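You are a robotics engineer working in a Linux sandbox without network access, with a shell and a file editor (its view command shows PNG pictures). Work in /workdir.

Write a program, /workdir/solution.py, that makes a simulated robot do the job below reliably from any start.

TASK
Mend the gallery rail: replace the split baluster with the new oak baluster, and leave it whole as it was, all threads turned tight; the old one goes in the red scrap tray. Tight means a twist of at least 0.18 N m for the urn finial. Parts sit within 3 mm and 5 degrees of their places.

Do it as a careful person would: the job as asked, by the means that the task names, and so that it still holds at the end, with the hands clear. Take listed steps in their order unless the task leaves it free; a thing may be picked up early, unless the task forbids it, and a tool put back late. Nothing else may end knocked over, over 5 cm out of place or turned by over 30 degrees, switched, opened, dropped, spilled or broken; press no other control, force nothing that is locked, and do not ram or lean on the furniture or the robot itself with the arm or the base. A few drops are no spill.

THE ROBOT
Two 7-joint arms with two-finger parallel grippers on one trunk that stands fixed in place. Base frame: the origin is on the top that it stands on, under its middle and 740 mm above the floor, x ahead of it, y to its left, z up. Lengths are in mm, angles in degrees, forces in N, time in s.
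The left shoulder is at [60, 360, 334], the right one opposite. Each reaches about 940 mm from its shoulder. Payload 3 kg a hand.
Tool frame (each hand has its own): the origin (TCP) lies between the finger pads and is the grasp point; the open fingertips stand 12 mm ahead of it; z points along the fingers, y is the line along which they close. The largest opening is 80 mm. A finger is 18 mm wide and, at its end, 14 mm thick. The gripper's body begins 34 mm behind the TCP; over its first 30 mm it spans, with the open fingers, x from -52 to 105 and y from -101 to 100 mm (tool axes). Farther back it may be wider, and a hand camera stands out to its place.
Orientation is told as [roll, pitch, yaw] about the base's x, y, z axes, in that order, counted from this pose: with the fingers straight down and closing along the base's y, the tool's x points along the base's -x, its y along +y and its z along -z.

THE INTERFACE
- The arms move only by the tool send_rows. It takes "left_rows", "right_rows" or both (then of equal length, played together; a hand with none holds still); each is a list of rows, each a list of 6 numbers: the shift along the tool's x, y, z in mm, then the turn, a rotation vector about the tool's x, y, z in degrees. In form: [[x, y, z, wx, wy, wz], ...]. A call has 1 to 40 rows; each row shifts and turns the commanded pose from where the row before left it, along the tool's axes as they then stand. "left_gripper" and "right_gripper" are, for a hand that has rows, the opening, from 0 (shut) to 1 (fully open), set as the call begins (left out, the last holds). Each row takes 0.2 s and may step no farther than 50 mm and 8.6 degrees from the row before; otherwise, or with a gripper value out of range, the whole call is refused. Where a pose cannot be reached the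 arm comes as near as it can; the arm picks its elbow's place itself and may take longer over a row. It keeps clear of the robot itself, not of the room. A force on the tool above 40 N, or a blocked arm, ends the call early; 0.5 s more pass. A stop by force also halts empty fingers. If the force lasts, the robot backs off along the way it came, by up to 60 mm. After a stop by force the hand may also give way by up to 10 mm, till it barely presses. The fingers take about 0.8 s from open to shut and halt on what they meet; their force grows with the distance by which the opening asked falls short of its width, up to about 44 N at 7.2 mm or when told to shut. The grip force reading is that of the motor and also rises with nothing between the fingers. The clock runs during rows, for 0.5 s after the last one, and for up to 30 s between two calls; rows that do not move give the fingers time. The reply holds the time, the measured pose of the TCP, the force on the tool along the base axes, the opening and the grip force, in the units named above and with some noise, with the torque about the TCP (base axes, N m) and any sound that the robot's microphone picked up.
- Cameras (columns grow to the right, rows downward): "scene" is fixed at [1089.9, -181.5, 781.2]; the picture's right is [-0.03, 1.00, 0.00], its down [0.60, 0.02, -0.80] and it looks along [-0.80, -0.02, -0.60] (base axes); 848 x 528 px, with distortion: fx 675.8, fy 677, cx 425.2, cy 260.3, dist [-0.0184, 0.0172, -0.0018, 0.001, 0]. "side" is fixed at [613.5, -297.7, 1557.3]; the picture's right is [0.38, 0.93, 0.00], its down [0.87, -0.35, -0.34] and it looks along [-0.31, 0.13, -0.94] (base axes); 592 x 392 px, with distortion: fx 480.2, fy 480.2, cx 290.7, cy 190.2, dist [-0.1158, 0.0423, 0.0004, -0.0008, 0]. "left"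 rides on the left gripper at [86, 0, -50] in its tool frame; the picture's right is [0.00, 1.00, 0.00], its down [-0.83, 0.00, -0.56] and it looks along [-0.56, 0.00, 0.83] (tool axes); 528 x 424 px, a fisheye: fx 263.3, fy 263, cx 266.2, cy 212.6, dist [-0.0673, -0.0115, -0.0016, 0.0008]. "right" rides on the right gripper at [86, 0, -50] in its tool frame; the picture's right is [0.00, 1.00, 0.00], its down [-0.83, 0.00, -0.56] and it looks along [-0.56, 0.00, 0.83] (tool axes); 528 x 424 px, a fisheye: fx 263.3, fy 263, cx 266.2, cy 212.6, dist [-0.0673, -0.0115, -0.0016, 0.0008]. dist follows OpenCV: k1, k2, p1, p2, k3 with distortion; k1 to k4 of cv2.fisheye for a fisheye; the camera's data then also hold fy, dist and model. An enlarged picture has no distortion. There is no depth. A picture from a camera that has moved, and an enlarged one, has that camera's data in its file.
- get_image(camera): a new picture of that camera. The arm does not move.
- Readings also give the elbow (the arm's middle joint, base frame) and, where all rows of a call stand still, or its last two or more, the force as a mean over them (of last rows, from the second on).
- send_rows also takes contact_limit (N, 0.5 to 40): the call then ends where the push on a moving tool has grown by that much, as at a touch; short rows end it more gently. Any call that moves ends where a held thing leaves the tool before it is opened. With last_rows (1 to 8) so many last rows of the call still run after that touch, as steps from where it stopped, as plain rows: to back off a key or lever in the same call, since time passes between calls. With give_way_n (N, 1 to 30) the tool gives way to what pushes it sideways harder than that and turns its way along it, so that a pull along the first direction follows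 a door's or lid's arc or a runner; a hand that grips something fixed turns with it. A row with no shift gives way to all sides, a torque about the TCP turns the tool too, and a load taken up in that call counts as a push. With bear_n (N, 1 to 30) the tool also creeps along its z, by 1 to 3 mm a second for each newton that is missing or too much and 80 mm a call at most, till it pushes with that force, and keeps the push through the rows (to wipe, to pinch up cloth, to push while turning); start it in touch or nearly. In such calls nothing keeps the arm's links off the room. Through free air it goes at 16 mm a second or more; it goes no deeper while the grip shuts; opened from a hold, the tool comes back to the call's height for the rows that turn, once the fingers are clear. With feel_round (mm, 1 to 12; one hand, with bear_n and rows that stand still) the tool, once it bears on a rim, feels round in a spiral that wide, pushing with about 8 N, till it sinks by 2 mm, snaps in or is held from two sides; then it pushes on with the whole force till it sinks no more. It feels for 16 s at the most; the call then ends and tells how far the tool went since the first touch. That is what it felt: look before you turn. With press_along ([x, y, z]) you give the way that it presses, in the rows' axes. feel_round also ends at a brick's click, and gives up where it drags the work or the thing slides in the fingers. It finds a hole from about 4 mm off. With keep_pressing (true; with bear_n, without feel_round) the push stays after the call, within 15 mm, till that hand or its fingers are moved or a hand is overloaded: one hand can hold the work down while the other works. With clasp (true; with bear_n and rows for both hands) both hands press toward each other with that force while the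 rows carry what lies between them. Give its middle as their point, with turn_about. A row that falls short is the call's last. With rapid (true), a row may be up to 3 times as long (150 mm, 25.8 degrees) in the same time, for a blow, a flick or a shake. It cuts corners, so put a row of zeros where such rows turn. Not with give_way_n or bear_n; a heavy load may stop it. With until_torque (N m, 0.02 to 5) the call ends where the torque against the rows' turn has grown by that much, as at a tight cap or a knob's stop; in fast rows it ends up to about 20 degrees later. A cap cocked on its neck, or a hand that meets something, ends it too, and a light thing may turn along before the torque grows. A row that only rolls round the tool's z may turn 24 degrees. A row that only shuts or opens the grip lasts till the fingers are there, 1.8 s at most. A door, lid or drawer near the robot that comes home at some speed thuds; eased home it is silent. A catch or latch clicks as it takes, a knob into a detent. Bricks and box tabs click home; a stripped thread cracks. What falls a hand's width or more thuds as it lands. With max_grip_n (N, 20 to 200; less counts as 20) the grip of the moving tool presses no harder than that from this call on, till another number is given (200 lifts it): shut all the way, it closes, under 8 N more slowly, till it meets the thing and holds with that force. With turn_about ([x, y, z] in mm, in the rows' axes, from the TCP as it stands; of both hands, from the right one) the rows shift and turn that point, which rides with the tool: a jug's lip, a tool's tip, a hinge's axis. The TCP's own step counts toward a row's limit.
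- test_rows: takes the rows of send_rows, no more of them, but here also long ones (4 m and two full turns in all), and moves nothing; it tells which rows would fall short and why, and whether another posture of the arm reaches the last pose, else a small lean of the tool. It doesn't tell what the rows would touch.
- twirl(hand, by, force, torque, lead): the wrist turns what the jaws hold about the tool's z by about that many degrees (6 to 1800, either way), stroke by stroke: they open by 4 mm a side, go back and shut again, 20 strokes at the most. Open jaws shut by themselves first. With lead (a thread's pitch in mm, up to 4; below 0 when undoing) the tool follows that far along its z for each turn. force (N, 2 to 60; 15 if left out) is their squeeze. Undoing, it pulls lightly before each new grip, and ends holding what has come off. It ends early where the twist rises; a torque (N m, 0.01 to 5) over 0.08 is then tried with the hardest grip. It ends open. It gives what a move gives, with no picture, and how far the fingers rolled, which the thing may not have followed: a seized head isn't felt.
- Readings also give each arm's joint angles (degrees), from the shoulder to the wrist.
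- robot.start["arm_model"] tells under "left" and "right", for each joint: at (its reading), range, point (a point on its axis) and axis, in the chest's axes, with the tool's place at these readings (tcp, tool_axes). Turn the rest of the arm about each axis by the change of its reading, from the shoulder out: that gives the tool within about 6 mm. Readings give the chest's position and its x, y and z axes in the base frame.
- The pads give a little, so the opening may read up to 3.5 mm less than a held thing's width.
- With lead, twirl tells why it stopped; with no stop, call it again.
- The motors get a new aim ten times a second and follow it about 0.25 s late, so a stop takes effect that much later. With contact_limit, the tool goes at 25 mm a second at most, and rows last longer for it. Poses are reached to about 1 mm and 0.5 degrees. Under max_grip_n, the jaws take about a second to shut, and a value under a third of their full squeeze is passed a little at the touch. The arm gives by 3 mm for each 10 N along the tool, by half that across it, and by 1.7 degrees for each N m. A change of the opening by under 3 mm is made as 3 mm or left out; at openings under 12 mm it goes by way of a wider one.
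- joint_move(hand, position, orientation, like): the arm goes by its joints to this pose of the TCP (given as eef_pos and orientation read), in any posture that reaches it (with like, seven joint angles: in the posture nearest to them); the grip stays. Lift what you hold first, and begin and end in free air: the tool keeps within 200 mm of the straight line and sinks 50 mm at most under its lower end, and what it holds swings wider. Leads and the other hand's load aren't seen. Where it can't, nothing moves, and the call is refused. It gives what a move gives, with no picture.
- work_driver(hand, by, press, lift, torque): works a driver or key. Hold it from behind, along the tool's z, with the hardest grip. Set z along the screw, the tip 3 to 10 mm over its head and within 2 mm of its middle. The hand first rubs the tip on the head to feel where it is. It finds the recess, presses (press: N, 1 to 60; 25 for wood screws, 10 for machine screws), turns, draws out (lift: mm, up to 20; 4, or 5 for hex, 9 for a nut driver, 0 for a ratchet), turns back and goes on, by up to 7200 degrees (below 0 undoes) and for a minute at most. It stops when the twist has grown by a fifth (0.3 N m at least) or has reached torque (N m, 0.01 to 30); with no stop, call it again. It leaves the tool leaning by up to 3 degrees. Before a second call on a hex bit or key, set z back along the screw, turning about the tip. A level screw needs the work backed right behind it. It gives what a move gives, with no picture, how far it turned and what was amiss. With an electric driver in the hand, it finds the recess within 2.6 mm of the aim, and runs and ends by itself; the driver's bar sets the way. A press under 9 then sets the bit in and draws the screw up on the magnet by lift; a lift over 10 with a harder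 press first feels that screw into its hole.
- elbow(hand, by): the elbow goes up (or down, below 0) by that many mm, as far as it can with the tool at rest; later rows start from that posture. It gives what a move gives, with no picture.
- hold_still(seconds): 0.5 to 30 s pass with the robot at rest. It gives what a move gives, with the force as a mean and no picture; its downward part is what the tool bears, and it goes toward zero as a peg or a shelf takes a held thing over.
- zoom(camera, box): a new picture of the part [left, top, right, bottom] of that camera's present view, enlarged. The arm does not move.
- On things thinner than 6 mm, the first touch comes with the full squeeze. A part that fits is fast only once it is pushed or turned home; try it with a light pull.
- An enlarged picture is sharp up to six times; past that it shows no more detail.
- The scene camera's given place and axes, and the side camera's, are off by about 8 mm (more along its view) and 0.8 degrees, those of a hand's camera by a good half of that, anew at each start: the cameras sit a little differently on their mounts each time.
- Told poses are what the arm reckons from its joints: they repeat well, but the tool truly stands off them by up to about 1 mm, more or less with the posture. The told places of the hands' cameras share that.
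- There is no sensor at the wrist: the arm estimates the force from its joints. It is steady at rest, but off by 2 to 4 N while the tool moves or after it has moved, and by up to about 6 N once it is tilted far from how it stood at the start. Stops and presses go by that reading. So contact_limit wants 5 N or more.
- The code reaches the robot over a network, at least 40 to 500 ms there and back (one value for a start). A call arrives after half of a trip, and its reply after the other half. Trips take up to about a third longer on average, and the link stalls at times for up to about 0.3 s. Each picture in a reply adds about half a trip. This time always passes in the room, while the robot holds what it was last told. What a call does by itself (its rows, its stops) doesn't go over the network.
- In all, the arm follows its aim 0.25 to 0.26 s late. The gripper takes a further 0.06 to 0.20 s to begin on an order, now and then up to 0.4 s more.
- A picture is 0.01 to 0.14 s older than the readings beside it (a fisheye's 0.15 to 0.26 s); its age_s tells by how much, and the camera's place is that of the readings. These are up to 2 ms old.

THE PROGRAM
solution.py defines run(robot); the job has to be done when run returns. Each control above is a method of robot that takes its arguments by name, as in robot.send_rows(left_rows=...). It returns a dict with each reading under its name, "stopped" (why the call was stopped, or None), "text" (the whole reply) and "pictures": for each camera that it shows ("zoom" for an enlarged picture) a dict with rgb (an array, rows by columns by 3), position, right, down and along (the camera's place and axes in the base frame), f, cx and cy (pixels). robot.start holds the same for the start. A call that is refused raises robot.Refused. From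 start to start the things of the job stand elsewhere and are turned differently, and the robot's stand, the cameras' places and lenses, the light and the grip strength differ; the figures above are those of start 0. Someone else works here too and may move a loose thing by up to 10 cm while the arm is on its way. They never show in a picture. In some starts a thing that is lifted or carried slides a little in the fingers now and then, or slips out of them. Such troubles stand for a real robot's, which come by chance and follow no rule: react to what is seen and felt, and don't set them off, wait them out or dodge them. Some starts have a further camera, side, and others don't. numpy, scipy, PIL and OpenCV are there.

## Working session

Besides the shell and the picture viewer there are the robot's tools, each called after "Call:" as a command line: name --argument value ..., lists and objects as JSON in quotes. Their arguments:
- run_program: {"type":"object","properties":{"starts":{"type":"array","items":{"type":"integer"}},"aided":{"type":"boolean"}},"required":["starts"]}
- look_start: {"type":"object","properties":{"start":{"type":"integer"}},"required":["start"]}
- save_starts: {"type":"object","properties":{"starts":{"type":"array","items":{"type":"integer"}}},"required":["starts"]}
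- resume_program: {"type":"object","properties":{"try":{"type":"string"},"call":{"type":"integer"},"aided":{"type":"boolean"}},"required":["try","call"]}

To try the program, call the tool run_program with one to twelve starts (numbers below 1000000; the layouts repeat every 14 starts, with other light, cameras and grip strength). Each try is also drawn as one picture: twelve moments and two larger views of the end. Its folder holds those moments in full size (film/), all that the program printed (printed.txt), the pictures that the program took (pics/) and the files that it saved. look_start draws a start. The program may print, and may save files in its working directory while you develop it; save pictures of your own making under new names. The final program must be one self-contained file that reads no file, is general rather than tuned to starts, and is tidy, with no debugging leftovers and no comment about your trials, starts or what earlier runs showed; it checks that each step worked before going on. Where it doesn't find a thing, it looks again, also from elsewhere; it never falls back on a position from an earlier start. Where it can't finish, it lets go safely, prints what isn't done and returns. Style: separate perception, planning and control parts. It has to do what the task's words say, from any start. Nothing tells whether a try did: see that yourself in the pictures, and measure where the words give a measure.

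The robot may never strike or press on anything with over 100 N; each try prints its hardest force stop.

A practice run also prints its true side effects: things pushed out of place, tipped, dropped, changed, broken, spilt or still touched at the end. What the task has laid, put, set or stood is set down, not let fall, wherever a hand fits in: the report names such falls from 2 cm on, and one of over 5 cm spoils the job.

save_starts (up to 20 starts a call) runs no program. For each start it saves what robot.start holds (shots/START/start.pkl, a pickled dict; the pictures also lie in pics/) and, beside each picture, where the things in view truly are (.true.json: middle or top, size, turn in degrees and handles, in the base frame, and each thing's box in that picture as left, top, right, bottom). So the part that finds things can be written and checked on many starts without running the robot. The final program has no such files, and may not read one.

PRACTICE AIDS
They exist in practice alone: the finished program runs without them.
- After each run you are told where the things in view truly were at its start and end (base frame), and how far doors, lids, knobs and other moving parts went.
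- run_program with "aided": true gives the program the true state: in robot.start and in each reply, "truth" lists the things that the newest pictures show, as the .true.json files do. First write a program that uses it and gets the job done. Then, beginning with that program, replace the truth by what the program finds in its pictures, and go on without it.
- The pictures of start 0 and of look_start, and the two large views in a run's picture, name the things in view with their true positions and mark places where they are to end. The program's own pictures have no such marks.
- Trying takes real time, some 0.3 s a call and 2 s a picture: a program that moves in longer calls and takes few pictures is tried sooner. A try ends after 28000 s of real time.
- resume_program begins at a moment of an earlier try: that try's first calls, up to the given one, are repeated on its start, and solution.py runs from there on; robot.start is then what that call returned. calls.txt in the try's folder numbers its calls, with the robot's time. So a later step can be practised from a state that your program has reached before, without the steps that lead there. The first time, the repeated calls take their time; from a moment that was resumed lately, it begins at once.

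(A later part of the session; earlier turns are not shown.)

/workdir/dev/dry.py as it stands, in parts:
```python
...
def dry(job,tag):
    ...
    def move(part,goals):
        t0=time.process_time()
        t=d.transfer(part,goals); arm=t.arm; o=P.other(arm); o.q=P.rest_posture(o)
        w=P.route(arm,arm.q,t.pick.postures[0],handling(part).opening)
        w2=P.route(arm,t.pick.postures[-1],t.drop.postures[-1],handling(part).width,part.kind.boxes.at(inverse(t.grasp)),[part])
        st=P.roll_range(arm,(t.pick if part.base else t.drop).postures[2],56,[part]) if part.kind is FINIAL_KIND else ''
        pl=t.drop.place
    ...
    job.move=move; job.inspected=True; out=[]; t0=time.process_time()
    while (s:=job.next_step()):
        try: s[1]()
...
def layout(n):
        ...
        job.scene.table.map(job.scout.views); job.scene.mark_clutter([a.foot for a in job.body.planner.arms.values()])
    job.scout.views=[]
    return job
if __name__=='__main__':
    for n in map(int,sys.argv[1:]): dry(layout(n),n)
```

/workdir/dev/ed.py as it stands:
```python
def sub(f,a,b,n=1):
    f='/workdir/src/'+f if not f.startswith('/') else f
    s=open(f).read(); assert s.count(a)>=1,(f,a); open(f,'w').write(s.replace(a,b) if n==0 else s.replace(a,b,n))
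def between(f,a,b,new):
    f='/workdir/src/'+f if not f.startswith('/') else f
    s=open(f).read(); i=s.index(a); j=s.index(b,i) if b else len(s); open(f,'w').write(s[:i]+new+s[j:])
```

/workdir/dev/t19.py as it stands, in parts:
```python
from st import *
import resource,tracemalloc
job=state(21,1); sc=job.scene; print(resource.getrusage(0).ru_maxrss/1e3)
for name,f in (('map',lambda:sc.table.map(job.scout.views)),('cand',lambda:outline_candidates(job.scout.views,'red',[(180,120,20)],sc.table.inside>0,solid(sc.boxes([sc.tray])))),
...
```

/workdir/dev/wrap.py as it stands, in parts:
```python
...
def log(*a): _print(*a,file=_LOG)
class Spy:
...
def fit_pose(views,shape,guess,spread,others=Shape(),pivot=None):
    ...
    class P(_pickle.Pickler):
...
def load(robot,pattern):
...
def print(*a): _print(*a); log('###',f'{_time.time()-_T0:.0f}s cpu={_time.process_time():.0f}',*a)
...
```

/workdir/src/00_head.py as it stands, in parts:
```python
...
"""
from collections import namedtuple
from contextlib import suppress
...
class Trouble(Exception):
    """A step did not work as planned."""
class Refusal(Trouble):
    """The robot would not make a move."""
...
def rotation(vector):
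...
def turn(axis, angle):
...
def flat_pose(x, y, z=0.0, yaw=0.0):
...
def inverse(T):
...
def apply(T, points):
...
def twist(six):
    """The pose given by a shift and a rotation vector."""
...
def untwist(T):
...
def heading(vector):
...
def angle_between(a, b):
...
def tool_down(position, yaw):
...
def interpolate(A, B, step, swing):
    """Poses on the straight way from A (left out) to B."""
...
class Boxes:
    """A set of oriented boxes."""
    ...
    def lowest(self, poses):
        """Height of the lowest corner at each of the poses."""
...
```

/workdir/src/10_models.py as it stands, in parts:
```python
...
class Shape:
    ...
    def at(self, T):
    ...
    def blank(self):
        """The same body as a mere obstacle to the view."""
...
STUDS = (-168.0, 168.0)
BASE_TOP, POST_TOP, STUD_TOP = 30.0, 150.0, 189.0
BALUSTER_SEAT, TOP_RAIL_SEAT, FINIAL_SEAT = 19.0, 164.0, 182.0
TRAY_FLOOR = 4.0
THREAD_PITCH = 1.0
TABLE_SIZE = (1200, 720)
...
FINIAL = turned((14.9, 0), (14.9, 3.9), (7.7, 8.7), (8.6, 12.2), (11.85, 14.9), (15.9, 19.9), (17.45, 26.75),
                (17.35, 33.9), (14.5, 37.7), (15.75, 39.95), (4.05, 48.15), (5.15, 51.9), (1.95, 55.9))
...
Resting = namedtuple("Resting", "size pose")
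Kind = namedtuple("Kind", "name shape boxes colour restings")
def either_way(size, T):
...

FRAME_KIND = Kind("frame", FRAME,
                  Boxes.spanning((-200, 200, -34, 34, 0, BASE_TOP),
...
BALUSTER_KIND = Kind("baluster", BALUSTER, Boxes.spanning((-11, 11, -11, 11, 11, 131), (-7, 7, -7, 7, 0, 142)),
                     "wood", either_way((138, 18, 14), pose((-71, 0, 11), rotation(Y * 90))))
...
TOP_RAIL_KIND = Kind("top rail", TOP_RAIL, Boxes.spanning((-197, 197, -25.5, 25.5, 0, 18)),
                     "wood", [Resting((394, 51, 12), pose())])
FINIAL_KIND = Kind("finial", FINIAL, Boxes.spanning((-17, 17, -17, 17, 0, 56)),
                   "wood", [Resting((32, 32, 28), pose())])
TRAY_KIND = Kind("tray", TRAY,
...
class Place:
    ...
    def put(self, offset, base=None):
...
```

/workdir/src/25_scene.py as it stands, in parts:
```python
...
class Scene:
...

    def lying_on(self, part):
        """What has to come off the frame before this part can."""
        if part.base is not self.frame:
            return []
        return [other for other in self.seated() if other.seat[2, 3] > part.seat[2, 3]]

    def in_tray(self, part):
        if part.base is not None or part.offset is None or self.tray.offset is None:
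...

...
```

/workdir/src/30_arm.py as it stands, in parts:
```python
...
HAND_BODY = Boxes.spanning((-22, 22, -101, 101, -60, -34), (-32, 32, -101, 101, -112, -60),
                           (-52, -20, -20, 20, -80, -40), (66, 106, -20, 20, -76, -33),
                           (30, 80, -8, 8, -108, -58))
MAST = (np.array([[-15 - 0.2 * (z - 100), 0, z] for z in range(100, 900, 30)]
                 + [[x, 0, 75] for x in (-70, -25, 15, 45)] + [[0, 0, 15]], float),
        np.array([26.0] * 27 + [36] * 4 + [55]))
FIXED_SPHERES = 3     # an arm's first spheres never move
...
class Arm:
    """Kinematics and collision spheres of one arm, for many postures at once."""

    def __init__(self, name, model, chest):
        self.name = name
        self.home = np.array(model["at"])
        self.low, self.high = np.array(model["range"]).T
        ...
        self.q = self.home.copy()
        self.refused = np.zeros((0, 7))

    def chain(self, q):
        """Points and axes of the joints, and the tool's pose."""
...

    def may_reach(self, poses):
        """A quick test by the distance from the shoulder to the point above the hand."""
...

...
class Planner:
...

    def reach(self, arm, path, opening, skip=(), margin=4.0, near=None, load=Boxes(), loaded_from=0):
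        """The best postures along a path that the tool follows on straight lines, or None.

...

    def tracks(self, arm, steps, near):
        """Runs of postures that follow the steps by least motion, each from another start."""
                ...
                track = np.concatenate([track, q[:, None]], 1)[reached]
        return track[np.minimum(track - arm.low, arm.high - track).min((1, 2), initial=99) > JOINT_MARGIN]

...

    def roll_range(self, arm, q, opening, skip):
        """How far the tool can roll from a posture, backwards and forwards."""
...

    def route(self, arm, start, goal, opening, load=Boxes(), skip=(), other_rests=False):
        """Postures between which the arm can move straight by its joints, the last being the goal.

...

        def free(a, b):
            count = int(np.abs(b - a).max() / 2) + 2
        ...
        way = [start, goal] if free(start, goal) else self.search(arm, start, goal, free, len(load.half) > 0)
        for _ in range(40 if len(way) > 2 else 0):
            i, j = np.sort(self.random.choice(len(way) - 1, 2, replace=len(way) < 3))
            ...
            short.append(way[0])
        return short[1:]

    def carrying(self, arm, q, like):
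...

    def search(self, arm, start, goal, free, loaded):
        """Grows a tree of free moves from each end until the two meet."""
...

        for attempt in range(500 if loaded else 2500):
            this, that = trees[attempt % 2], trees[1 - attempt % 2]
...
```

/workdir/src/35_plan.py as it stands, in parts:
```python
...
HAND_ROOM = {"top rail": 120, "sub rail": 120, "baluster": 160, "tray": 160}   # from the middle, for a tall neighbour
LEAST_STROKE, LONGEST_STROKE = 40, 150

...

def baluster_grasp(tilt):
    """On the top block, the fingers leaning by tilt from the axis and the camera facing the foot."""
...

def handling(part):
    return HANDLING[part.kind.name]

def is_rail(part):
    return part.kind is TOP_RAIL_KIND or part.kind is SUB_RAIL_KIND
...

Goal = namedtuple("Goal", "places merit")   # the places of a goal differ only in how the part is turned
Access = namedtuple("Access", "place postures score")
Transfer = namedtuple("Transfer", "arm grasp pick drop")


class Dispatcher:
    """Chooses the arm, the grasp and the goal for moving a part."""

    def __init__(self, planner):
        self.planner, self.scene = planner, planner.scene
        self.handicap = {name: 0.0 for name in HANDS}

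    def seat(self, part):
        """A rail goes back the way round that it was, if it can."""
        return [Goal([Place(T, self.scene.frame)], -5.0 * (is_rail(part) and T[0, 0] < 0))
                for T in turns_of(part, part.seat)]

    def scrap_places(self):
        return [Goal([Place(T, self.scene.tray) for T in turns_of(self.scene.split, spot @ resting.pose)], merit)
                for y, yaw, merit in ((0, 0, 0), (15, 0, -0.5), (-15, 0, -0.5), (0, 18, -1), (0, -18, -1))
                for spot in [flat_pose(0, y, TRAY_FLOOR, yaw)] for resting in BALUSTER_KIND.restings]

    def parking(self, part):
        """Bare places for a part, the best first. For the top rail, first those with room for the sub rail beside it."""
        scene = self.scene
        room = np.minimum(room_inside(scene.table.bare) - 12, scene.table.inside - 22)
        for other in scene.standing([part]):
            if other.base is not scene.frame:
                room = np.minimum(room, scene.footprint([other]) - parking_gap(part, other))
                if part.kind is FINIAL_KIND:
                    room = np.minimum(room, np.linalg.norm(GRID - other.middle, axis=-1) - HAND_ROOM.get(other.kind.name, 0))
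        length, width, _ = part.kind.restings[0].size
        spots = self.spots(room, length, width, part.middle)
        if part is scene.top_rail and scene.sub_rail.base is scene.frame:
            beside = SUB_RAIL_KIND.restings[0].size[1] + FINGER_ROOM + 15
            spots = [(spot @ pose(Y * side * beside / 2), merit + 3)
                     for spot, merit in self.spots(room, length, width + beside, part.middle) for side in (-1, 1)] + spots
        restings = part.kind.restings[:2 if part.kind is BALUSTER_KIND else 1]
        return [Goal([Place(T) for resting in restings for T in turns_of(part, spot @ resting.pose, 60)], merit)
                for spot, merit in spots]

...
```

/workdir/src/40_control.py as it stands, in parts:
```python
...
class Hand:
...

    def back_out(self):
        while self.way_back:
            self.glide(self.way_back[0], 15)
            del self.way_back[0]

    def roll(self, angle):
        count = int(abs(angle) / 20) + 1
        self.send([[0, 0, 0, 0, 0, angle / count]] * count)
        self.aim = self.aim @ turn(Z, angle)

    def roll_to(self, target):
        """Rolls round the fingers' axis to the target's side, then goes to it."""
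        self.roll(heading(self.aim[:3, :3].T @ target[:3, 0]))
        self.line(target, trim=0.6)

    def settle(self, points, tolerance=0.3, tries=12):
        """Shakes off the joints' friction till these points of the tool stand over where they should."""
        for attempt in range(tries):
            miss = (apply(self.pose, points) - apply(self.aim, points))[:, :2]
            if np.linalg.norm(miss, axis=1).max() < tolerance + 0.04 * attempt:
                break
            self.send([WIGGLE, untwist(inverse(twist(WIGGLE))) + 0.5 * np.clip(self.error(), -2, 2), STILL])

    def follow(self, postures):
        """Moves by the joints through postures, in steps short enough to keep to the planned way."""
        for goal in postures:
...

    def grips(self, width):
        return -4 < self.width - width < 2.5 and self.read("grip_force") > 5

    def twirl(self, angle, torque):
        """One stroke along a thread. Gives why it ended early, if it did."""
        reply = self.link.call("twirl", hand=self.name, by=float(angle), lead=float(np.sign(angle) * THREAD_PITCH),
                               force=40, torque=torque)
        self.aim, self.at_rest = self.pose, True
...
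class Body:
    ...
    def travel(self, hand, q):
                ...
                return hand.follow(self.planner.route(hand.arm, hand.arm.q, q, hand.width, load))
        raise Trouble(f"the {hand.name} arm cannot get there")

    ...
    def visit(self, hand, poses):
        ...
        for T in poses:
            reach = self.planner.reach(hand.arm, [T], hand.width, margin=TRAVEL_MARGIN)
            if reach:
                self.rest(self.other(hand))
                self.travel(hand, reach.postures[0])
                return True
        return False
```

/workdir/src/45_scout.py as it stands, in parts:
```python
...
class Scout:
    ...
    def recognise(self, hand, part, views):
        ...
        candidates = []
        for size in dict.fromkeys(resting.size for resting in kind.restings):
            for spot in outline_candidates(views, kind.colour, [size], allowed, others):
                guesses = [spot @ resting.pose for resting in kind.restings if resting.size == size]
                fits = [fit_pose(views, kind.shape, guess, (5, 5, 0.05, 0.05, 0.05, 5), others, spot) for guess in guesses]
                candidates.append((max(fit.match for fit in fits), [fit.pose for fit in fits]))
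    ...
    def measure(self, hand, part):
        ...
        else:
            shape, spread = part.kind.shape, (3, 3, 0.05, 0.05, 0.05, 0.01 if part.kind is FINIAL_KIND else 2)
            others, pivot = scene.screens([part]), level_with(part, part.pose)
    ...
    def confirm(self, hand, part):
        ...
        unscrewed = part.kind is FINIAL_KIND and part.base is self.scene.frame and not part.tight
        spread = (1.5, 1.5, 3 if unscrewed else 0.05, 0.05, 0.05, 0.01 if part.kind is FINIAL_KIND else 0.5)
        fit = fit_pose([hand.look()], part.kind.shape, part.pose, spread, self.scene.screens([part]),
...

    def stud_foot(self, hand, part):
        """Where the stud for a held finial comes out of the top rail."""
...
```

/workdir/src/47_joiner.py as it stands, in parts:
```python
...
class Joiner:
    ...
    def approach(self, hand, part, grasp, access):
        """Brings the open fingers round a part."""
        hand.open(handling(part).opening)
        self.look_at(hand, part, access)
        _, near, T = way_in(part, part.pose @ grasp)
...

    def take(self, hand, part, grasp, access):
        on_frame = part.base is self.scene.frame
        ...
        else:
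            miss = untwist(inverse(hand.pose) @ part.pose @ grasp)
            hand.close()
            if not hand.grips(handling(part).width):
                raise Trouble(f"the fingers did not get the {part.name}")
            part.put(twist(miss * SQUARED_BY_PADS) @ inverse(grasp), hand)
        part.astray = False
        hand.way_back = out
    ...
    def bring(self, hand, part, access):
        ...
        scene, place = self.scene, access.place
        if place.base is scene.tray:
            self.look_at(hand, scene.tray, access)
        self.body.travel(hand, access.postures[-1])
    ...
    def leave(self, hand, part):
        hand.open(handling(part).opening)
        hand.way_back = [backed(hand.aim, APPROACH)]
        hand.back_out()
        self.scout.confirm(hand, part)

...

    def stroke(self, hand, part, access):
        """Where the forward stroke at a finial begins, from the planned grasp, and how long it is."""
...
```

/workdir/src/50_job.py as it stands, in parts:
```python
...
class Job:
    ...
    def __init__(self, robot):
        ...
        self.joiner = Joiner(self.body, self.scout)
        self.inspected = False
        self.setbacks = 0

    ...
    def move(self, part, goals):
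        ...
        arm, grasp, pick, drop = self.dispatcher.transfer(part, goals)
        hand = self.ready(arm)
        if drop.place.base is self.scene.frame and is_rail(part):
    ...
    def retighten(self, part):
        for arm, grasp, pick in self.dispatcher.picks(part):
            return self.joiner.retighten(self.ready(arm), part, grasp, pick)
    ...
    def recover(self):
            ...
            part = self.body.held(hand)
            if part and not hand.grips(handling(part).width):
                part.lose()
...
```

```bash
cd /workdir; cp -r src /tmp/src_bak1; python3 - <<'E'
import sys; sys.path.insert(0,'dev')
from ed import *
sub('00_head.py','from collections import namedtuple','import re\nfrom collections import deque, namedtuple')
# models
sub('10_models.py','THREAD_PITCH = 1.0','THREAD_PITCH, THREAD_LENGTH = 1.0, 6.3')
sub('10_models.py','''"wood", [Resting((32, 32, 28), pose())])''','''"wood", [Resting((32, 32, 28), pose()),
                            *either_way((50, 30, 18), pose((-28, 0, 17.4), rotation(Y * 90)))])''')
# scene
between('25_scene.py','    def lying_on(self, part):','    def in_tray','''    def lying_on(self, part):
        """What has to come off before this part can be taken."""
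        if part.base is not self.frame:
            return []
        return [other for other in self.seated() if other.seat[2, 3] > part.seat[2, 3]]

''')
# arm
sub('30_arm.py','(66, 106, -20, 20, -76, -33)','(66, 106, -20, 20, -76, -36)')
sub('30_arm.py','''+ [[0, 0, 15]], float),
        np.array([26.0] * 27 + [36] * 4 + [55]))''','''+ [[0, 0, 15], [-130, 0, 930]], float),
        np.array([26.0] * 27 + [36] * 4 + [55, 140]))''')
sub('30_arm.py','''        self.refused = np.zeros((0, 7))
''','''        self.refused = np.zeros((0, 7))
        self.trails = deque(maxlen=8)
''')
sub('30_arm.py','''    """Kinematics and collision spheres of one arm, for many postures at once."""
''','''    """Kinematics and collision spheres of one arm, for many postures at once.

    refused: postures to which the robot would not go; trails: roundabout ways that were found lately
    """
''')
sub('30_arm.py','''    def may_reach(self, poses):''','''    def slack(self, q):
        """How far the joints are from their ends."""
        return np.minimum(q - self.low, self.high - q).min(-1)

    def may_reach(self, poses):''')
between('30_arm.py','    def reach(self, arm, path','    def tracks(','''    def reaches(self, arm, path, opening, skip=(), margin=4.0, near=None, load=Boxes(), loaded_from=0):
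        """Runs of postures along a path that the tool follows on straight lines, the best first.

        The load is in the hand from that pose of the path on.
        """
        boxes = hand_boxes(opening)
        if boxes.lowest(np.array(path)).min() < 0.5 or not arm.may_reach(path):
            return []
        legs = [[path[0]]] + [interpolate(a, b, 45, 15) for a, b in zip(path, path[1:])]
        steps, marks = np.concatenate(legs), np.cumsum([len(leg) for leg in legs]) - 1
        hand_room = self.hand_gap(steps, boxes, skip).min()
        if hand_room < margin or self.scene.within_room(steps[:, :3, 3]).min() < 0:
            return []
        near = arm.q if near is None else near
        track = self.tracks(arm, steps, near)
        if not len(track):
            return []
        room = self.least_room(arm, track, boxes, skip)
        if len(load.half):
            room = np.minimum(room, self.least_room(arm, track[:, marks[loaded_from]:], load, skip))
        elbow = arm.chain(track[:, -1])[0][:, 3, 2]
        score = (np.minimum(room, 45) / 45 + np.minimum(arm.slack(track).min(1), 15) / 15 + min(hand_room, 20) / 20
                 + np.minimum(elbow, 600) / 200 - np.abs(track[:, 0] - near).mean(1) / 150 - 6)
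        return [Reach(track[i, marks], score[i]) for i in np.argsort(-score)
                if room[i] >= max(margin, LINK_MARGIN) and elbow[i] > 400]

''')
sub('30_arm.py','''        return track[np.minimum(track - arm.low, arm.high - track).min((1, 2), initial=99) > JOINT_MARGIN]''','''        return track[(arm.slack(track) > JOINT_MARGIN).all(1)]''')
between('30_arm.py','    def roll_range(','    def route(','''    def roll_ranges(self, arm, postures, opening, skip):
        """How far the tool can roll, backwards and forwards, from each of several postures at one pose."""
        T, boxes, ends = arm.tool_at(postures[0])[0], hand_boxes(opening), np.zeros((len(postures), 2))
        for side, step in enumerate((-6, 6)):
            q, index, roll = np.array(postures), np.arange(len(postures)), 0
            while len(q) and abs(roll) < 150:
                roll += step
                q, reached = arm.solve(T @ turn(Z, roll), q, 6)
                link, hand = self.gaps(arm, q, boxes, skip, True)
                going = reached & (arm.slack(q) > 2 * JOINT_MARGIN) & (link > LINK_MARGIN) & (hand > 4)
                q, index = q[going], index[going]
                ends[index, side] = roll
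        return ends

''')
sub('30_arm.py','def route(self, arm, start, goal, opening, load=Boxes(), skip=(), other_rests=False):','def route(self, arm, start, goal, opening, load=Boxes(), skip=(), other_rests=False, attempts=2500):')
between('30_arm.py','        def free(a, b):','        for _ in range(40 if','''        def free(a, b, ease=0):
            count = int(np.abs(b - a).max() / 2) + 2
            return (measures(np.linspace(a, b, count)) >= least - ease).all()

        if free(start, goal):
            return [goal]
        known = ([start, *trail[::sense], goal] for trail in reversed(arm.trails) for sense in (1, -1))
        way = (next((way for way in known if all(free(a, b, 5) for a, b in zip(way, way[1:]))), None)
               or self.search(arm, start, goal, free, len(load.half) > 0, attempts))
''')
sub('30_arm.py','for _ in range(40 if len(way) > 2 else 0):','for _ in range(40):')
sub('30_arm.py','''        return short[1:]
''','''        arm.trails.append(short)
        return short[1:]
''')
sub('30_arm.py','def search(self, arm, start, goal, free, loaded):','def search(self, arm, start, goal, free, loaded, attempts):')
sub('30_arm.py','range(500 if loaded else 2500)','range(attempts)')

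# plan
sub('35_plan.py','LEAST_STROKE, LONGEST_STROKE = 40, 150','LEAST_STROKE, LONGEST_STROKE = 24, 150')
between('35_plan.py','def baluster_grasp(tilt):','def handling(part):','''def leaning_grasp(height, lean, short=0.0, camera_to_foot=True):
    """On an upright part's axis at that height, the fingers leaning from it and stopping short of it."""
    return backed(pose(Z * height, rotation(Y * -lean)) @ turn(X, 180) @ turn(Z, 0 if not camera_to_foot else 180), short)


# grasps: tool poses in the part's axes, for taking it off the frame and putting it on;
# spare_grasps: further ones, for moving it about on the table; symmetry: the turn about its z that leaves it the same;
# width: what the fingers hold; play: how much wider they open; look: where the tool stands to see it, from the grasp;
# pins: its points that have to meet the frame; entry: how high over its seat they meet it
Handling = namedtuple("Handling", "grasps spare_grasps symmetry width play look pins entry")
RAIL_LOOK, RAIL_PINS = pose((70, 0, -150)), [X * x for x in STUDS]
SPARE_RAIL_GRASPS = [T for lean in (-20, 25, 40) for T in all_round(tool_down(Z * 16, 0) @ turn(Y, lean), 180)]
END_TO_END = [leaning_grasp(28, 90, 4) @ turn(Z, side) @ turn(Y, lean) for side in (-90, 90) for lean in (0, 25, 45)]
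HANDLING = {
    "finial": Handling(all_round(tool_down(Z * FINIAL_GRIP, 0), 30),
                       [leaning_grasp(30, lean, 7, side) for lean, side in (
                           (36, True), (62, False), (65, True), (90, True), (90, False), (115, False), (135, False))]
                       + END_TO_END,
                       30, 34, 22, pose(-Z * 70), [Z * 0], STUD_TOP - FINIAL_SEAT),
    "top rail": Handling(all_round(tool_down(Z * 15.5, 0) @ turn(Y, 12), 180), SPARE_RAIL_GRASPS,
                         180, 51, 23, RAIL_LOOK, RAIL_PINS, STUD_TOP - TOP_RAIL_SEAT),
    "sub rail": Handling(all_round(tool_down(Z * 14, 0), 180), SPARE_RAIL_GRASPS,
                         180, 40, 24, RAIL_LOOK, RAIL_PINS, STUD_TOP - POST_TOP),
    "baluster": Handling([T for lean in (55, 48) for T in all_round(leaning_grasp(123, lean, 8), 90)],
                         [T for height in (123, 20) for lean, side in ((55, True), (90, True), (90, False), (125, False))
                          for T in all_round(leaning_grasp(height, lean, 7, side), 90)],
                         90, 22, 9, pose(-Z * 90), [Z * 0], BASE_TOP - BALUSTER_SEAT),
}


''')
sub('35_plan.py','0 if not camera_to_foot else 180','180 * camera_to_foot')
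sub('35_plan.py','''def is_rail(part):''','''def width_held(part, grasp):
    end_to_end = abs(grasp[2, 1]) > 0.7
    return 2 * part.kind.boxes.half[0, 2] if end_to_end else handling(part).width


def opening_for(part, grasp):
    return width_held(part, grasp) + handling(part).play


def is_rail(part):''')
between('35_plan.py','Goal = namedtuple',None,'''Goal = namedtuple("Goal", "places merit")   # the places of a goal differ only in how the part is turned
Access = namedtuple("Access", "place postures score rolls")
Transfer = namedtuple("Transfer", "arm grasp pick drop")


class Dispatcher:
    """Chooses the arm, the grasp and the goal for moving a part."""

    def __init__(self, planner):
        self.planner, self.scene = planner, planner.scene

    def seat(self, part):
        """A rail goes back the way round that it was, if it can."""
        return [Goal([Place(T, self.scene.frame)], -5.0 * (is_rail(part) and T[0, 0] < 0))
                for T in turns_of(part, part.seat)]

    def scrap_places(self):
        return [Goal([Place(T, self.scene.tray) for T in turns_of(self.scene.split, spot @ resting.pose)], merit)
                for y, yaw, merit in ((0, 0, 0), (15, 0, -0.5), (-15, 0, -0.5), (0, 18, -1), (0, -18, -1))
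                for spot in [flat_pose(0, y, TRAY_FLOOR, yaw)] for resting in BALUSTER_KIND.restings]

    def parking(self, part):
        """Places where a part can wait. The best for the sub rail is on the top rail."""
        scene, below = self.scene, self.scene.top_rail
        room = np.minimum(room_inside(scene.table.bare) - 12, scene.table.inside - 22)
        for other in scene.standing([part]):
            if other.base is not scene.frame:
                room = np.minimum(room, scene.footprint([other]) - parking_gap(part, other))
                if part.kind is FINIAL_KIND:
                    room = np.minimum(room, np.linalg.norm(GRID - other.middle, axis=-1) - HAND_ROOM.get(other.kind.name, 0))
        goals = []
        for rank, (size, restings) in enumerate(resting_sizes(part.kind).items()):
            goals += [Goal([Place(T) for resting in restings for T in turns_of(part, spot @ resting, 60)], merit - 10 * rank)
                      for spot, merit in self.spots(room, *size[:2], part.middle)]
        if part is scene.sub_rail and below.base is None and not below.lost and np.allclose(below.pose[2], [0, 0, 1, 0], atol=1):
            goals.append(Goal([Place(T, below) for T in turns_of(part, pose(Z * (FINIAL_SEAT - TOP_RAIL_SEAT)))], 8))
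        return goals

    def spots(self, room, length, width, origin, count=30):
        """Different flat poses at which a rectangle has room, each with its merit, the best first."""
        centres = GRID[::2, ::2][room[::2, ::2] > width / 2]
        yaws = np.arange(0, 180, 5 if length > width else 180)
        points = np.array(list(product(np.linspace(-length, length, 13) / 2, (-width / 2, 0, width / 2), [0])))
        spare = np.transpose([on_grid(room, centres[:, None] + apply(turn(Z, yaw), points)).min(1) for yaw in yaws])
        merit = (np.minimum(spare, 50) / 50 + np.minimum(self.scene.table.depth(centres), 200)[:, None] / 200
                 + (np.minimum(centres[:, 0], 200) / 200 - np.linalg.norm((centres - origin)[:, :2], axis=1) / 400)[:, None])
        merit[spare < 0] = -np.inf
        found = []
        while len(found) < count and np.isfinite(merit).any():
            i, j = np.unravel_index(np.argmax(merit), merit.shape)
            found.append((flat_pose(*centres[i], yaws[j]), merit[i, j]))
            alike = np.abs((yaws - yaws[j] + 90) % 180 - 90) < 20
            merit[np.ix_(np.linalg.norm(centres - centres[i], axis=1) < 55, alike)] = -np.inf
        return found

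    def parking_with_room_left(self, part):
        """The same, but for a finial first the places that keep room for the rails."""
        scene, roomy = self.scene, []
        if part.kind is FINIAL_KIND and scene.top_rail.base is scene.frame:
            with suppress(Trouble):
                stand_in = Part(scene.top_rail.name, TOP_RAIL_KIND)
                stand_in.put(self.transfer(scene.top_rail, self.parking(scene.top_rail)).drop.place.pose)
                scene.parts.append(stand_in)
                roomy = self.parking(part)
                scene.parts.pop()
        return [Goal(places, merit + 5) for places, merit in roomy] + self.parking(part)

    def stopovers(self, part, goals):
        """Parking places for a part that cannot go to its goal at once, first those from where it can."""
        onward = [(arm, grasp) for arm in self.planner.arms.values() for grasp in handling(part).grasps
                  if self.drops(arm, part, grasp, goals, None, 1)]
        found = []
        for places, merit in self.parking(part):
            usable = len(found) < 8 and [place for place in places
                                         if any(self.access(arm, part, place, grasp) for arm, grasp in onward)]
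            found += [Goal(usable, merit + 20)] if usable else []
        return found + [Goal(places, merit + self.planner.random.uniform(0, 3)) for places, merit in self.parking(part)]

    def access(self, arm, part, place, grasp, near=None):
        """How the arm gets to a part at a place and away with it, or None. At a thread it needs room to roll."""
        T, on_frame = place.pose @ grasp, place.base is self.scene.frame
        skip, opening = [part] + self.scene.lying_on(part), opening_for(part, grasp)
        reaches = self.planner.reaches(arm, way_in(part, T) + way_out(part, T, on_frame), opening, skip, 2.5,
                                       near, part.kind.boxes.at(inverse(grasp)), 2)
        found = [Access(place, postures, score, (0, 0)) for postures, score in reaches]
        if found and on_frame and part.kind is FINIAL_KIND:
            found = found[::len(found) // 12 + 1]
            ranges = self.planner.roll_ranges(arm, [access.postures[2] for access in found], opening, skip)
            found = [access._replace(score=access.score + 1.5 * np.log(min(np.ptp(rolls), LONGEST_STROKE) / 60), rolls=rolls)
                     for access, rolls in zip(found, ranges) if np.ptp(rolls) >= LEAST_STROKE]
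        return max(found, key=lambda access: access.score, default=None)

    def picks(self, part, grasps):
        """Arms and grasps that get at a part where it is, the best first."""
        found = [(arm, grasp, self.access(arm, part, part, grasp)) for arm in self.planner.arms.values() for grasp in grasps]
        return sorted((pick for pick in found if pick[2]), key=lambda pick: -pick[2].score)

    def drops(self, arm, part, grasp, goals, near, enough=5):
        """Ways to bring a part that is held by this grasp to one of the goals, the best first.

        A rail is awkward to swing round, so that counts against a place.
        """
        found = []
        for places, merit in sorted(goals, key=lambda goal: -goal.merit):
            ways = []
            for access in filter(None, (self.access(arm, part, place, grasp, near) for place in places)):
                swing = is_rail(part) * angle_between(access.place.pose[:3, 0], part.pose[:3, 0])
                ways.append(access._replace(score=access.score + merit - swing / 60))
            found += sorted(ways, key=lambda access: -access.score)[:1]
            if len(found) == enough:
                break
        return sorted(found, key=lambda access: -access.score)

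    def transfer(self, part, goals):
        """The best way to take a part up and to bring it to one of the goals."""
        grasps, options = handling(part).grasps, []
        if self.scene.frame not in [part.base] + [goal.places[0].base for goal in goals]:
            grasps = grasps + handling(part).spare_grasps
        for arm, grasp, pick in self.picks(part, grasps):
            if part.kind is not FINIAL_KIND or not part.base or sum(option.arm is arm for option in options) < 4:
                options += [Transfer(arm, grasp, pick, drop)
                            for drop in self.drops(arm, part, grasp, goals, pick.postures[-1])]
        options.sort(key=lambda option: -option.pick.score - option.drop.score)
        for attempts, option in product((400, 2000), options[:8]):
            with suppress(Trouble):
                self.planner.route(option.arm, option.pick.postures[-1], option.drop.postures[-1],
                                   width_held(part, option.grasp), part.kind.boxes.at(inverse(option.grasp)),
                                   [part] + self.scene.lying_on(part), True, attempts)
                return option
        raise Trouble(f"no way to move the {part.name}")
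''')
sub('10_models.py','''FRAME_KIND = Kind("frame"''','''def resting_sizes(kind):
    """A kind's resting poses, by the size that it has in them."""
    return {size: [resting.pose for resting in kind.restings if resting.size == size] for size, _ in kind.restings}


FRAME_KIND = Kind("frame"''')

# control
sub('40_control.py','''            reach = self.planner.reach(hand.arm, [T], hand.width, margin=TRAVEL_MARGIN)
            if reach:
                self.rest(self.other(hand))
                self.travel(hand, reach.postures[0])
                return True
''','''            for reach in self.planner.reaches(hand.arm, [T], hand.width, margin=TRAVEL_MARGIN)[:1]:
                self.rest(self.other(hand))
                with suppress(Refusal):
                    self.travel(hand, reach.postures[0])
                    return True
''')
sub('40_control.py','''        raise Trouble(f"the {hand.name} arm cannot get there")''','''        raise Refusal(f"the {hand.name} arm cannot get there")''')
between('40_control.py','    def back_out(self):','    def roll_to(','''    def back_out(self):
        if self.way_back and angle_between(self.aim[:3, 0], self.way_back[0][:3, 0]) > 10:
            self.roll_to(pose(self.aim[:3, 3], self.way_back[0][:3, :3]))
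        while self.way_back:
            self.glide(self.way_back[0], 15)
            del self.way_back[0]

    def roll(self, angle, opening=None, rise=0.0):
        """Rolls round the fingers' axis, having set them to an opening first, if one is given."""
        count = int(abs(angle) / 20) + 1
        rows = [[0, 0, 0, 0, 0, angle / count]] * count + [[0, 0, -rise, 0, 0, 0]] * bool(rise)
        if opening is None:
            self.send(rows)
        else:
            self.send([STILL] + rows, **{f"{self.name}_gripper": opening / FULL_OPENING})
        self.aim = backed(self.aim @ turn(Z, angle), rise)

    def room_to_roll(self, angle, ahead=0.0):
        """How much of a roll the arm can make with some to spare, from that far ahead along the fingers."""
        step = np.copysign(4.0, angle)
        rows = [[0, 0, float(ahead), 0, 0, 0]] + [[0, 0, 0, 0, 0, float(step)]] * min(int(angle / step) + 2, 39)
        short = re.search(r"row (\\d+)", self.link.call("test_rows", **{f"{self.name}_rows": rows})["text"])
        return step * np.clip(int(short[1]) - 3, 0, angle / step) if short else angle

''')
between('40_control.py','    def grips(self, width):','    def twirl','''    def grips(self, part):
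        return -4 < self.width - width_held(part, inverse(part.offset)) < 2.5 and self.read("grip_force") > 5

''')
sub('40_control.py','''        """One stroke along a thread. Gives why it ended early, if it did."""
        reply = self.link.call("twirl", hand=self.name, by=float(angle), lead=float(np.sign(angle) * THREAD_PITCH),
                               force=40, torque=torque)''','''        """One stroke down a thread. Gives why it ended early, if it did."""
        reply = self.link.call("twirl", hand=self.name, by=float(angle), lead=THREAD_PITCH, force=40, torque=torque)''')
# scout
sub('45_scout.py','if not hand.grips(handling(part).width):','if not hand.grips(part):')
sub('45_scout.py','0.01 if part.kind is FINIAL_KIND else 2)','2)')
sub('45_scout.py','0.01 if part.kind is FINIAL_KIND else 0.5)','0.5)')
sub('45_scout.py','''        for size in dict.fromkeys(resting.size for resting in kind.restings):
            for spot in outline_candidates(views, kind.colour, [size], allowed, others):
                guesses = [spot @ resting.pose for resting in kind.restings if resting.size == size]
''','''        for size, restings in resting_sizes(kind).items():
            for spot in outline_candidates(views, kind.colour, [size], allowed, others):
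                guesses = [spot @ resting for resting in restings]
''')
sub('45_scout.py','''    def stud_foot(self''','''    def stays_down(self, hand, part):
        """Whether the frame has stayed on the table while a finial was lifted off it."""
        scene, seat = self.scene, self.scene.frame.pose @ part.seat
        fit = fit_pose([hand.look()], scene.assembly(), scene.frame.pose, (2, 2, 6, 0.2, 0.8, 0.5),
                       FINIAL.blank().at(part.pose), seat)
        return fit.match > ROUGH_MATCH and (fit.pose @ part.seat)[2, 3] < seat[2, 3] + 5

    def stud_foot(self''')
# joiner
sub('47_joiner.py','''        hand.open(handling(part).opening)
        self.look_at''','''        hand.open(opening_for(part, grasp))
        self.look_at''')
between('47_joiner.py','            miss = untwist(inverse(hand.pose)','        part.astray = False','''            self.seize(hand, part, grasp)
''')
sub('47_joiner.py','''    def take(self, hand''','''    def seize(self, hand, part, grasp):
        offset, base = part.offset, part.base
        miss = untwist(inverse(hand.pose) @ part.pose @ grasp)
        hand.close()
        part.put(twist(miss * SQUARED_BY_PADS) @ inverse(grasp), hand)
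        if not hand.grips(part):
            part.put(offset, base)
            raise Trouble(f"the fingers did not get the {part.name}")

    def take(self, hand''')
sub('47_joiner.py','''        if place.base is scene.tray:
            self.look_at(hand, scene.tray, access)''','''        if place.base not in (None, scene.frame):
            self.look_at(hand, place.base, access)''')
sub('47_joiner.py','''        hand.open(handling(part).opening)
        hand.way_back = [backed''','''        hand.open(opening_for(part, inverse(part.pose) @ hand.aim))
        hand.way_back = [backed''')
between('47_joiner.py','    def stroke(self',None,'''    def stroke(self, hand, access, ahead=0.0):
        """The rolls from the planned grasp at which a forward stroke at a finial begins and ends."""
        low, high = (hand.room_to_roll(roll, ahead) for roll in access.rolls)
        length = min(high - low, LONGEST_STROKE)
        if length < LEAST_STROKE / 2:
            raise Trouble("there is no room to turn the finial")
        first = np.clip(-length / 2, low, high - length)
        return first, first + length

    def unscrew(self, hand, part, grasp, access):
        """From open fingers round a finial to holding it just over its stud."""
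        first, last = self.stroke(hand, access)
        roll = travel = 0.0
        part.tight = False
        hand.open(handling(part).width + 14)
        for needed in THREAD_LENGTH + THREAD_PITCH * np.array([0.6, 2.5, 5]):
            while travel < needed:
                risen = hand.aim[2, 3] - FINIAL_SEAT - FINIAL_GRIP
                hand.roll(last - roll, hand.opening, min(travel, THREAD_LENGTH) - risen)
                hand.roll(first - last, 0)
                roll, travel = first, travel + THREAD_PITCH * (last - first) / 360
            hand.roll(-roll, hand.opening)
            roll, T = 0.0, hand.aim
            hand.settle([Z * 0], 0.5)
            hand.close()
            part.put(inverse(grasp), hand)
            hand.way_back = [raised(T, 30)]
            if not hand.line(raised(T, 11), step=3, contact_limit=12) and self.scout.stays_down(hand, part):
                return
            part.put(part.seat, self.scene.frame)
            hand.line(T, step=3)
        raise Trouble("the finial does not come off")

    def screw_on(self, hand, part, access):
        self.scout.measure_held(hand, part)
        if angle_between(part.offset[:3, 2], -Z) > 3 or np.hypot(*part.offset[:2, 3]) > 2.5:
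            raise Trouble("the finial sits askew in the fingers")
        self.scout.measure(hand, self.scene.frame)
        foot, entry = self.scout.stud_foot(hand, part), handling(part).entry
        first, last = self.stroke(hand, access, hand.aim[2, 3] - foot[2] - FINIAL_GRIP - entry / 2)
        on_axis = tool_down(foot + Z * FINIAL_GRIP, heading(-hand.aim[:3, 0]))
        T = pose(foot, on_axis[:3, :3]) @ pose(-part.offset[:3, 3])
        hand.way_back = way_out(part, T, True)
        hand.line(raised(T, entry + 6), trim=0.6)
        hand.settle([part.offset[:3, 3]])
        if not hand.lower(raised(T, entry - 5)):
            raise Trouble("the finial did not meet its stud")
        part.put(part.seat, self.scene.frame)
        hand.roll(first)
        self.tighten(hand, part, raised(on_axis, THREAD_LENGTH) @ turn(Z, first), last - first)

    def retighten(self, hand, part, grasp, access):
        self.approach(hand, part, grasp, access)
        first, last = self.stroke(hand, access)
        hand.roll(first)
        self.tighten(hand, part, hand.aim, last - first)
        self.leave(hand, part)

    def tighten(self, hand, part, start, length):
        """Turns a finial down its thread, by strokes that each begin at the pose start, and tries how tight it is."""
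        depth = start[2, 3] - FINIAL_SEAT - FINIAL_GRIP
        for turned_so_far in np.arange(length, MOST_TURNS * 360, length):
            ending = hand.twirl(length, SNUG)
            hand.roll_to(raised(start, -(depth if ending else min(THREAD_PITCH * turned_so_far / 360, depth))))
            if ending:
                break
        if "twist" not in ending:
            part.astray = True
            raise Trouble("the finial does not come tight")
        part.tight = self.twist_borne(hand, min(length, 30)) > TIGHT_ENOUGH
        if not part.tight:
            raise Trouble("the finial is not tight yet")

    def twist_borne(self, hand, most_roll):
        """Turns on in small steps with a light grip; gives the highest twist that the thread took."""
        idle = hand.twist_felt()
        hand.close(25)
        idle, felt = (idle + hand.twist_felt()) / 2, [0.0]
        most = 0.0
        while 2 * len(felt) <= most_roll and most < TIGHT:
            hand.roll(2)
            hand.send([STILL])
            felt.append(hand.twist_felt() - idle)
            most = max(most, np.mean(felt[-2:]))
        return most
''')
sub('47_joiner.py','''        hand.way_back = [backed(hand.aim, APPROACH)]
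        hand.back_out()
''','''        hand.way_back = hand.way_back[-1:] if part.tight else [backed(hand.aim, APPROACH)]
        hand.back_out()
''')
# job
between('50_job.py','        self.inspected = False\n        arm, grasp','        hand = self.ready(arm)','''        """Brings a part to one of the goals or, where that cannot be done in one go, to a better place on the table."""
        self.inspected = False
        try:
            arm, grasp, pick, drop = self.dispatcher.transfer(part, goals)
        except Trouble:
            self.setbacks += 1
            arm, grasp, pick, drop = self.dispatcher.transfer(part, self.dispatcher.stopovers(part, goals))
''')
sub('50_job.py','self.dispatcher.picks(part):','self.dispatcher.picks(part, handling(part).grasps):')
sub('50_job.py','if part and not hand.grips(handling(part).width):','if part and not hand.grips(part):')
sub('/workdir/dev/dry.py','''        t=d.transfer(part,goals); arm''','''        try: t=d.transfer(part,goals)
        except Trouble: out.append('RELAY'); t=d.transfer(part,d.stopovers(part,goals))
        arm''')
sub('/workdir/dev/dry.py','handling(part).opening','opening_for(part,t.grasp)')
sub('/workdir/dev/dry.py',"st=P.roll_range(arm,(t.pick if part.base else t.drop).postures[2],56,[part]) if","st=int(np.ptp((t.pick if part.base else t.drop).rolls)) if")
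sub('/workdir/dev/dry.py',"    while (s:=job.next_step()):","    while (s:=job.next_step()) and len(out)<20:")
sub('/workdir/dev/dry.py',"    job.scout.views=[]\n","    job.scout.views=[]\n    for a in job.body.planner.arms.values(): a.trails=deque(maxlen=8); a.refused=np.zeros((0,7))\n")
E
cd dev; python3 - <<'E'
from lib import *
old=backed(pose((0, 0, 123), rotation(Y * 55)) @ turn(X, 180), 8)
print([np.abs(g-old).max().round(3) for g in HANDLING['baluster'].grasps])
lying=FINIAL_KIND.restings[1].pose
for g in HANDLING['finial'].spare_grasps:
    T=lying@g; print(T[:3,2].round(2),T[:3,0].round(2),'lying',hand_boxes(56).lowest(T[None]).round(1),'standing',hand_boxes(56).lowest(g[None]).round(1))
E
(OMP_NUM_THREADS=1 timeout 3000 python3 dry.py 10 4 2 13 9 1 8 > /tmp/dryA.txt 2>&1 &) ; OMP_NUM_THREADS=1 timeout 570 python3 dry.py 3 5 11 2>&1 | cut -c1-420
```

```text
[np.float64(13.106), np.float64(6.553), np.float64(0.0), np.float64(6.553), np.float64(12.498), np.float64(6.553), np.float64(0.764), np.float64(6.553)]
[-0.81 -0.   -0.59] [-0.59 -0.    0.81] lying [3.] standing [2.5]
[-0.47 -0.   -0.88] [ 0.88  0.   -0.47] lying [5.6] standing [6.2]
[-0.42 -0.   -0.91] [-0.91 -0.    0.42] lying [8.4] standing [-47.9]
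[ 0. -0. -1.] [-1. -0.  0.] lying [11.9] standing [-76.]
[ 0. -0. -1.] [1. 0. 0.] lying [11.9] standing [-22.]
[ 0.42 -0.   -0.91] [0.91 0.   0.42] lying [8.4] standing [-53.9]
[ 0.71 -0.   -0.71] [0.71 0.   0.71] lying [6.8] standing [-76.8]
[ 0. -0. -1.] [-0. -1.  0.] lying [8.9] standing [-73.]
[-0.   -0.42 -0.91] [-0.   -0.91  0.42] lying [6.1] standing [-73.]
[-0.   -0.71 -0.71] [-0.   -0.71  0.71] lying [5.8] standing [-73.]
[ 0. -0. -1.] [-0.  1. -0.] lying [8.9] standing [-73.]
[-0.    0.42 -0.91] [-0.    0.91  0.42] lying [6.1] standing [-73.]
[-0.    0.71 -0.71] [-0.    0.71  0.71] lying [5.8] standing [-73.]
3 cpu 186 finia:l -1.5/1.1 w2,2 36 25s | finia:r 1.1/6.1 w1,5 300 22s | top r:r -1.2/-2.5 w4,6  19s | sub r:l -0.2/-2.7 w2,5  26s | split:l -1.2/-1.2 w4,3  5s | new b:l -0.3/-1.0 w1,5  3s | sub r:l -2.0/-8.4 w3,5  17s | top r:r -1.2/-2.7 w4,6  11s | finia:l -1.2/-1.5 w3,3 36 15s | finia:r -0.9/1.1 w2,3 300 25s
5 cpu 112 finia:l -0.7/5.2 w5,5 66 16s | finia:r 1.1/6.1 w3,5 300 20s | top r:r -0.5/-0.5 w2,2  11s | sub r:r -1.0/6.0 w3,2  4s | split:l -1.1/-0.9 w1,3  5s | new b:r -0.4/-1.1 w4,1  3s | sub r:r -1.6/-1.2 w2,2  3s | top r:r -2.1/-0.8 w2,1  2s | finia:l -0.3/-0.6 w1,6 66 12s | finia:r -1.0/1.1 w5,4 216 12s
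11 cpu 126 finia:l 1.1/5.5 w2,5 300 24s | finia:r 1.1/5.3 w1,3 300 20s | top r:l -0.3/0.4 w1,4  9s | sub r:l -0.2/6.8 w5,3  15s | split:l -1.1/-1.2 w1,4  5s | new b:l -0.1/-1.1 w1,4  4s | sub r:l -1.3/-0.2 w2,3  4s | top r:l -1.4/-0.4 w2,2  4s | finia:l -1.1/0.9 w4,4 270 15s | finia:r -1.3/1.1 w3,3 282 11s
```

```bash
cd /workdir/dev; python3 - <<'E'
from ed import *
sub('35_plan.py','''RAIL_LOOK, RAIL_PINS =''','''RAIL_GRASPS = all_round(tool_down(Z * 15.5, 0) @ turn(Y, 12), 180)
RAIL_LOOK, RAIL_PINS =''')
sub('35_plan.py','Handling(all_round(tool_down(Z * 15.5, 0) @ turn(Y, 12), 180), SPARE','Handling(RAIL_GRASPS, SPARE')
sub('35_plan.py','Handling(all_round(tool_down(Z * 14, 0), 180), SPARE','Handling(RAIL_GRASPS + all_round(tool_down(Z * 14, 0), 180), SPARE')
E
OMP_NUM_THREADS=1 timeout 570 python3 dry.py 3 6 12 2>&1 | cut -c1-420; cut -c1-420 /tmp/dryA.txt
```

```text
3 cpu 149 finia:l -1.5/1.1 w2,2 36 24s | finia:r 1.1/6.1 w1,5 300 17s | top r:r -1.2/-2.5 w4,6  17s | sub r:r -1.1/4.9 w1,2  25s | split:l -1.1/-1.2 w1,3  4s | new b:l -0.3/-1.0 w1,6  4s | sub r:r -1.7/-2.5 w1,1  1s | top r:r -1.1/-2.8 w2,4  4s | finia:l -1.2/-1.5 w2,3 36 15s | finia:r -0.9/1.1 w2,4 288 21s
6 cpu 165 finia:l -0.3/5.9 w3,3 120 11s | finia:l 1.1/5.8 w3,1 288 17s | top r:r -0.4/0.3 w3,1  20s | sub r:r -0.2/6.2 w1,1  16s | split:l -1.2/-0.9 w1,2  5s | new b:l -0.5/-1.2 w1,5  6s | sub r:r -1.4/-0.7 w4,1  4s | top r:r -1.4/-0.4 w1,1  1s | finia:l -1.1/-0.1 w1,6 120 22s | finia:l -0.3/1.1 w4,2 294 34s
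12 cpu 185 finia:l 0.8/5.7 w3,6 300 14s | finia:r 1.1/6.6 w2,4 300 21s | top r:r -0.4/1.0 w2,3  13s | sub r:r -0.1/6.5 w2,2  16s | split:l -1.2/-1.0 w1,3  5s | new b:l -0.6/-1.2 w1,4  4s | sub r:r -1.6/-0.2 w3,3  6s | top r:r -0.8/-0.6 w2,2  4s | finia:l -1.1/0.9 w2,7 282 12s | finia:r -0.3/1.2 w4,3 300 64s
10 cpu 106 RELAY | FAIL take off the finial: no way to move the finial
4 cpu 142 finia:l -1.3/5.3 w3,4 42 8s | finia:l 0.8/5.8 w1,2 282 21s | top r:r -0.8/0.0 w3,1  11s | sub r:r -1.4/6.4 w2,1  10s | split:r -1.0/-1.1 w2,1  3s | new b:r -0.1/-1.1 w1,1  1s | sub r:r -1.0/-1.9 w2,2  3s | top r:r -1.0/-1.2 w1,1  1s | finia:l -0.9/-1.2 w3,3 42 18s | finia:l -0.1/0.9 w3,1 276 46s
2 cpu 124 finia:l 1.1/6.4 w3,4 300 13s | finia:l 0.1/6.2 w2,3 162 20s | top r:r -0.6/-0.8 w1,5  13s | sub r:r -0.8/5.8 w2,2  16s | split:l -1.1/-1.2 w1,2  3s | new b:l -0.1/-1.0 w1,3  3s | sub r:r -1.8/-1.1 w1,3  2s | top r:r -0.8/-0.9 w1,5  2s | finia:l -0.7/1.2 w4,5 300 15s | finia:l -0.4/0.1 w3,3 150 14s
13 cpu 78 finia:l -0.2/4.4 w3,4 78 12s | finia:r 1.1/6.1 w4,5 300 25s | top r:r -0.9/0.6 w2,2  5s | sub r:r -1.9/6.6 w1,1  3s | split:r -2.1/-1.9 w5,5  5s | RELAY | FAIL fit the new baluster: no way to move the new baluster
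9 cpu 59 finia:l -0.7/5.6 w3,4 60 13s | finia:l 1.1/5.9 w1,2 276 19s | top r:r -1.2/0.6 w2,1  7s | RELAY | FAIL take off the sub rail: no way to move the sub rail
1 cpu 92 finia:l 0.2/5.8 w4,4 126 12s | finia:r 1.1/6.0 w2,2 300 15s | top r:r -1.0/0.6 w2,3  8s | sub r:r -2.0/3.8 w1,2  3s | split:l -1.4/-1.0 w1,2  4s | new b:r -0.4/-1.7 w3,6  6s | sub r:r -1.3/-4.8 w2,2  2s | top r:r -1.1/-1.1 w3,2  3s | finia:l -1.2/0.3 w3,5 126 13s | finia:r -1.0/1.0 w3,3 294 11s
8 cpu 177 finia:l 1.1/6.2 w1,5 300 14s | finia:r 1.1/6.6 w1,4 300 12s | top r:r -0.4/2.0 w1,3  14s | sub r:r -0.2/7.1 w2,3  12s | split:l -1.2/-1.2 w1,3  6s | new b:r -0.7/-1.1 w1,2  5s | sub r:r -0.9/-0.2 w3,4  4s | top r:r -0.2/-0.5 w3,2  3s | finia:l -0.3/1.1 w1,4 300 30s | finia:r -0.4/1.2 w1,3 300 54s
```

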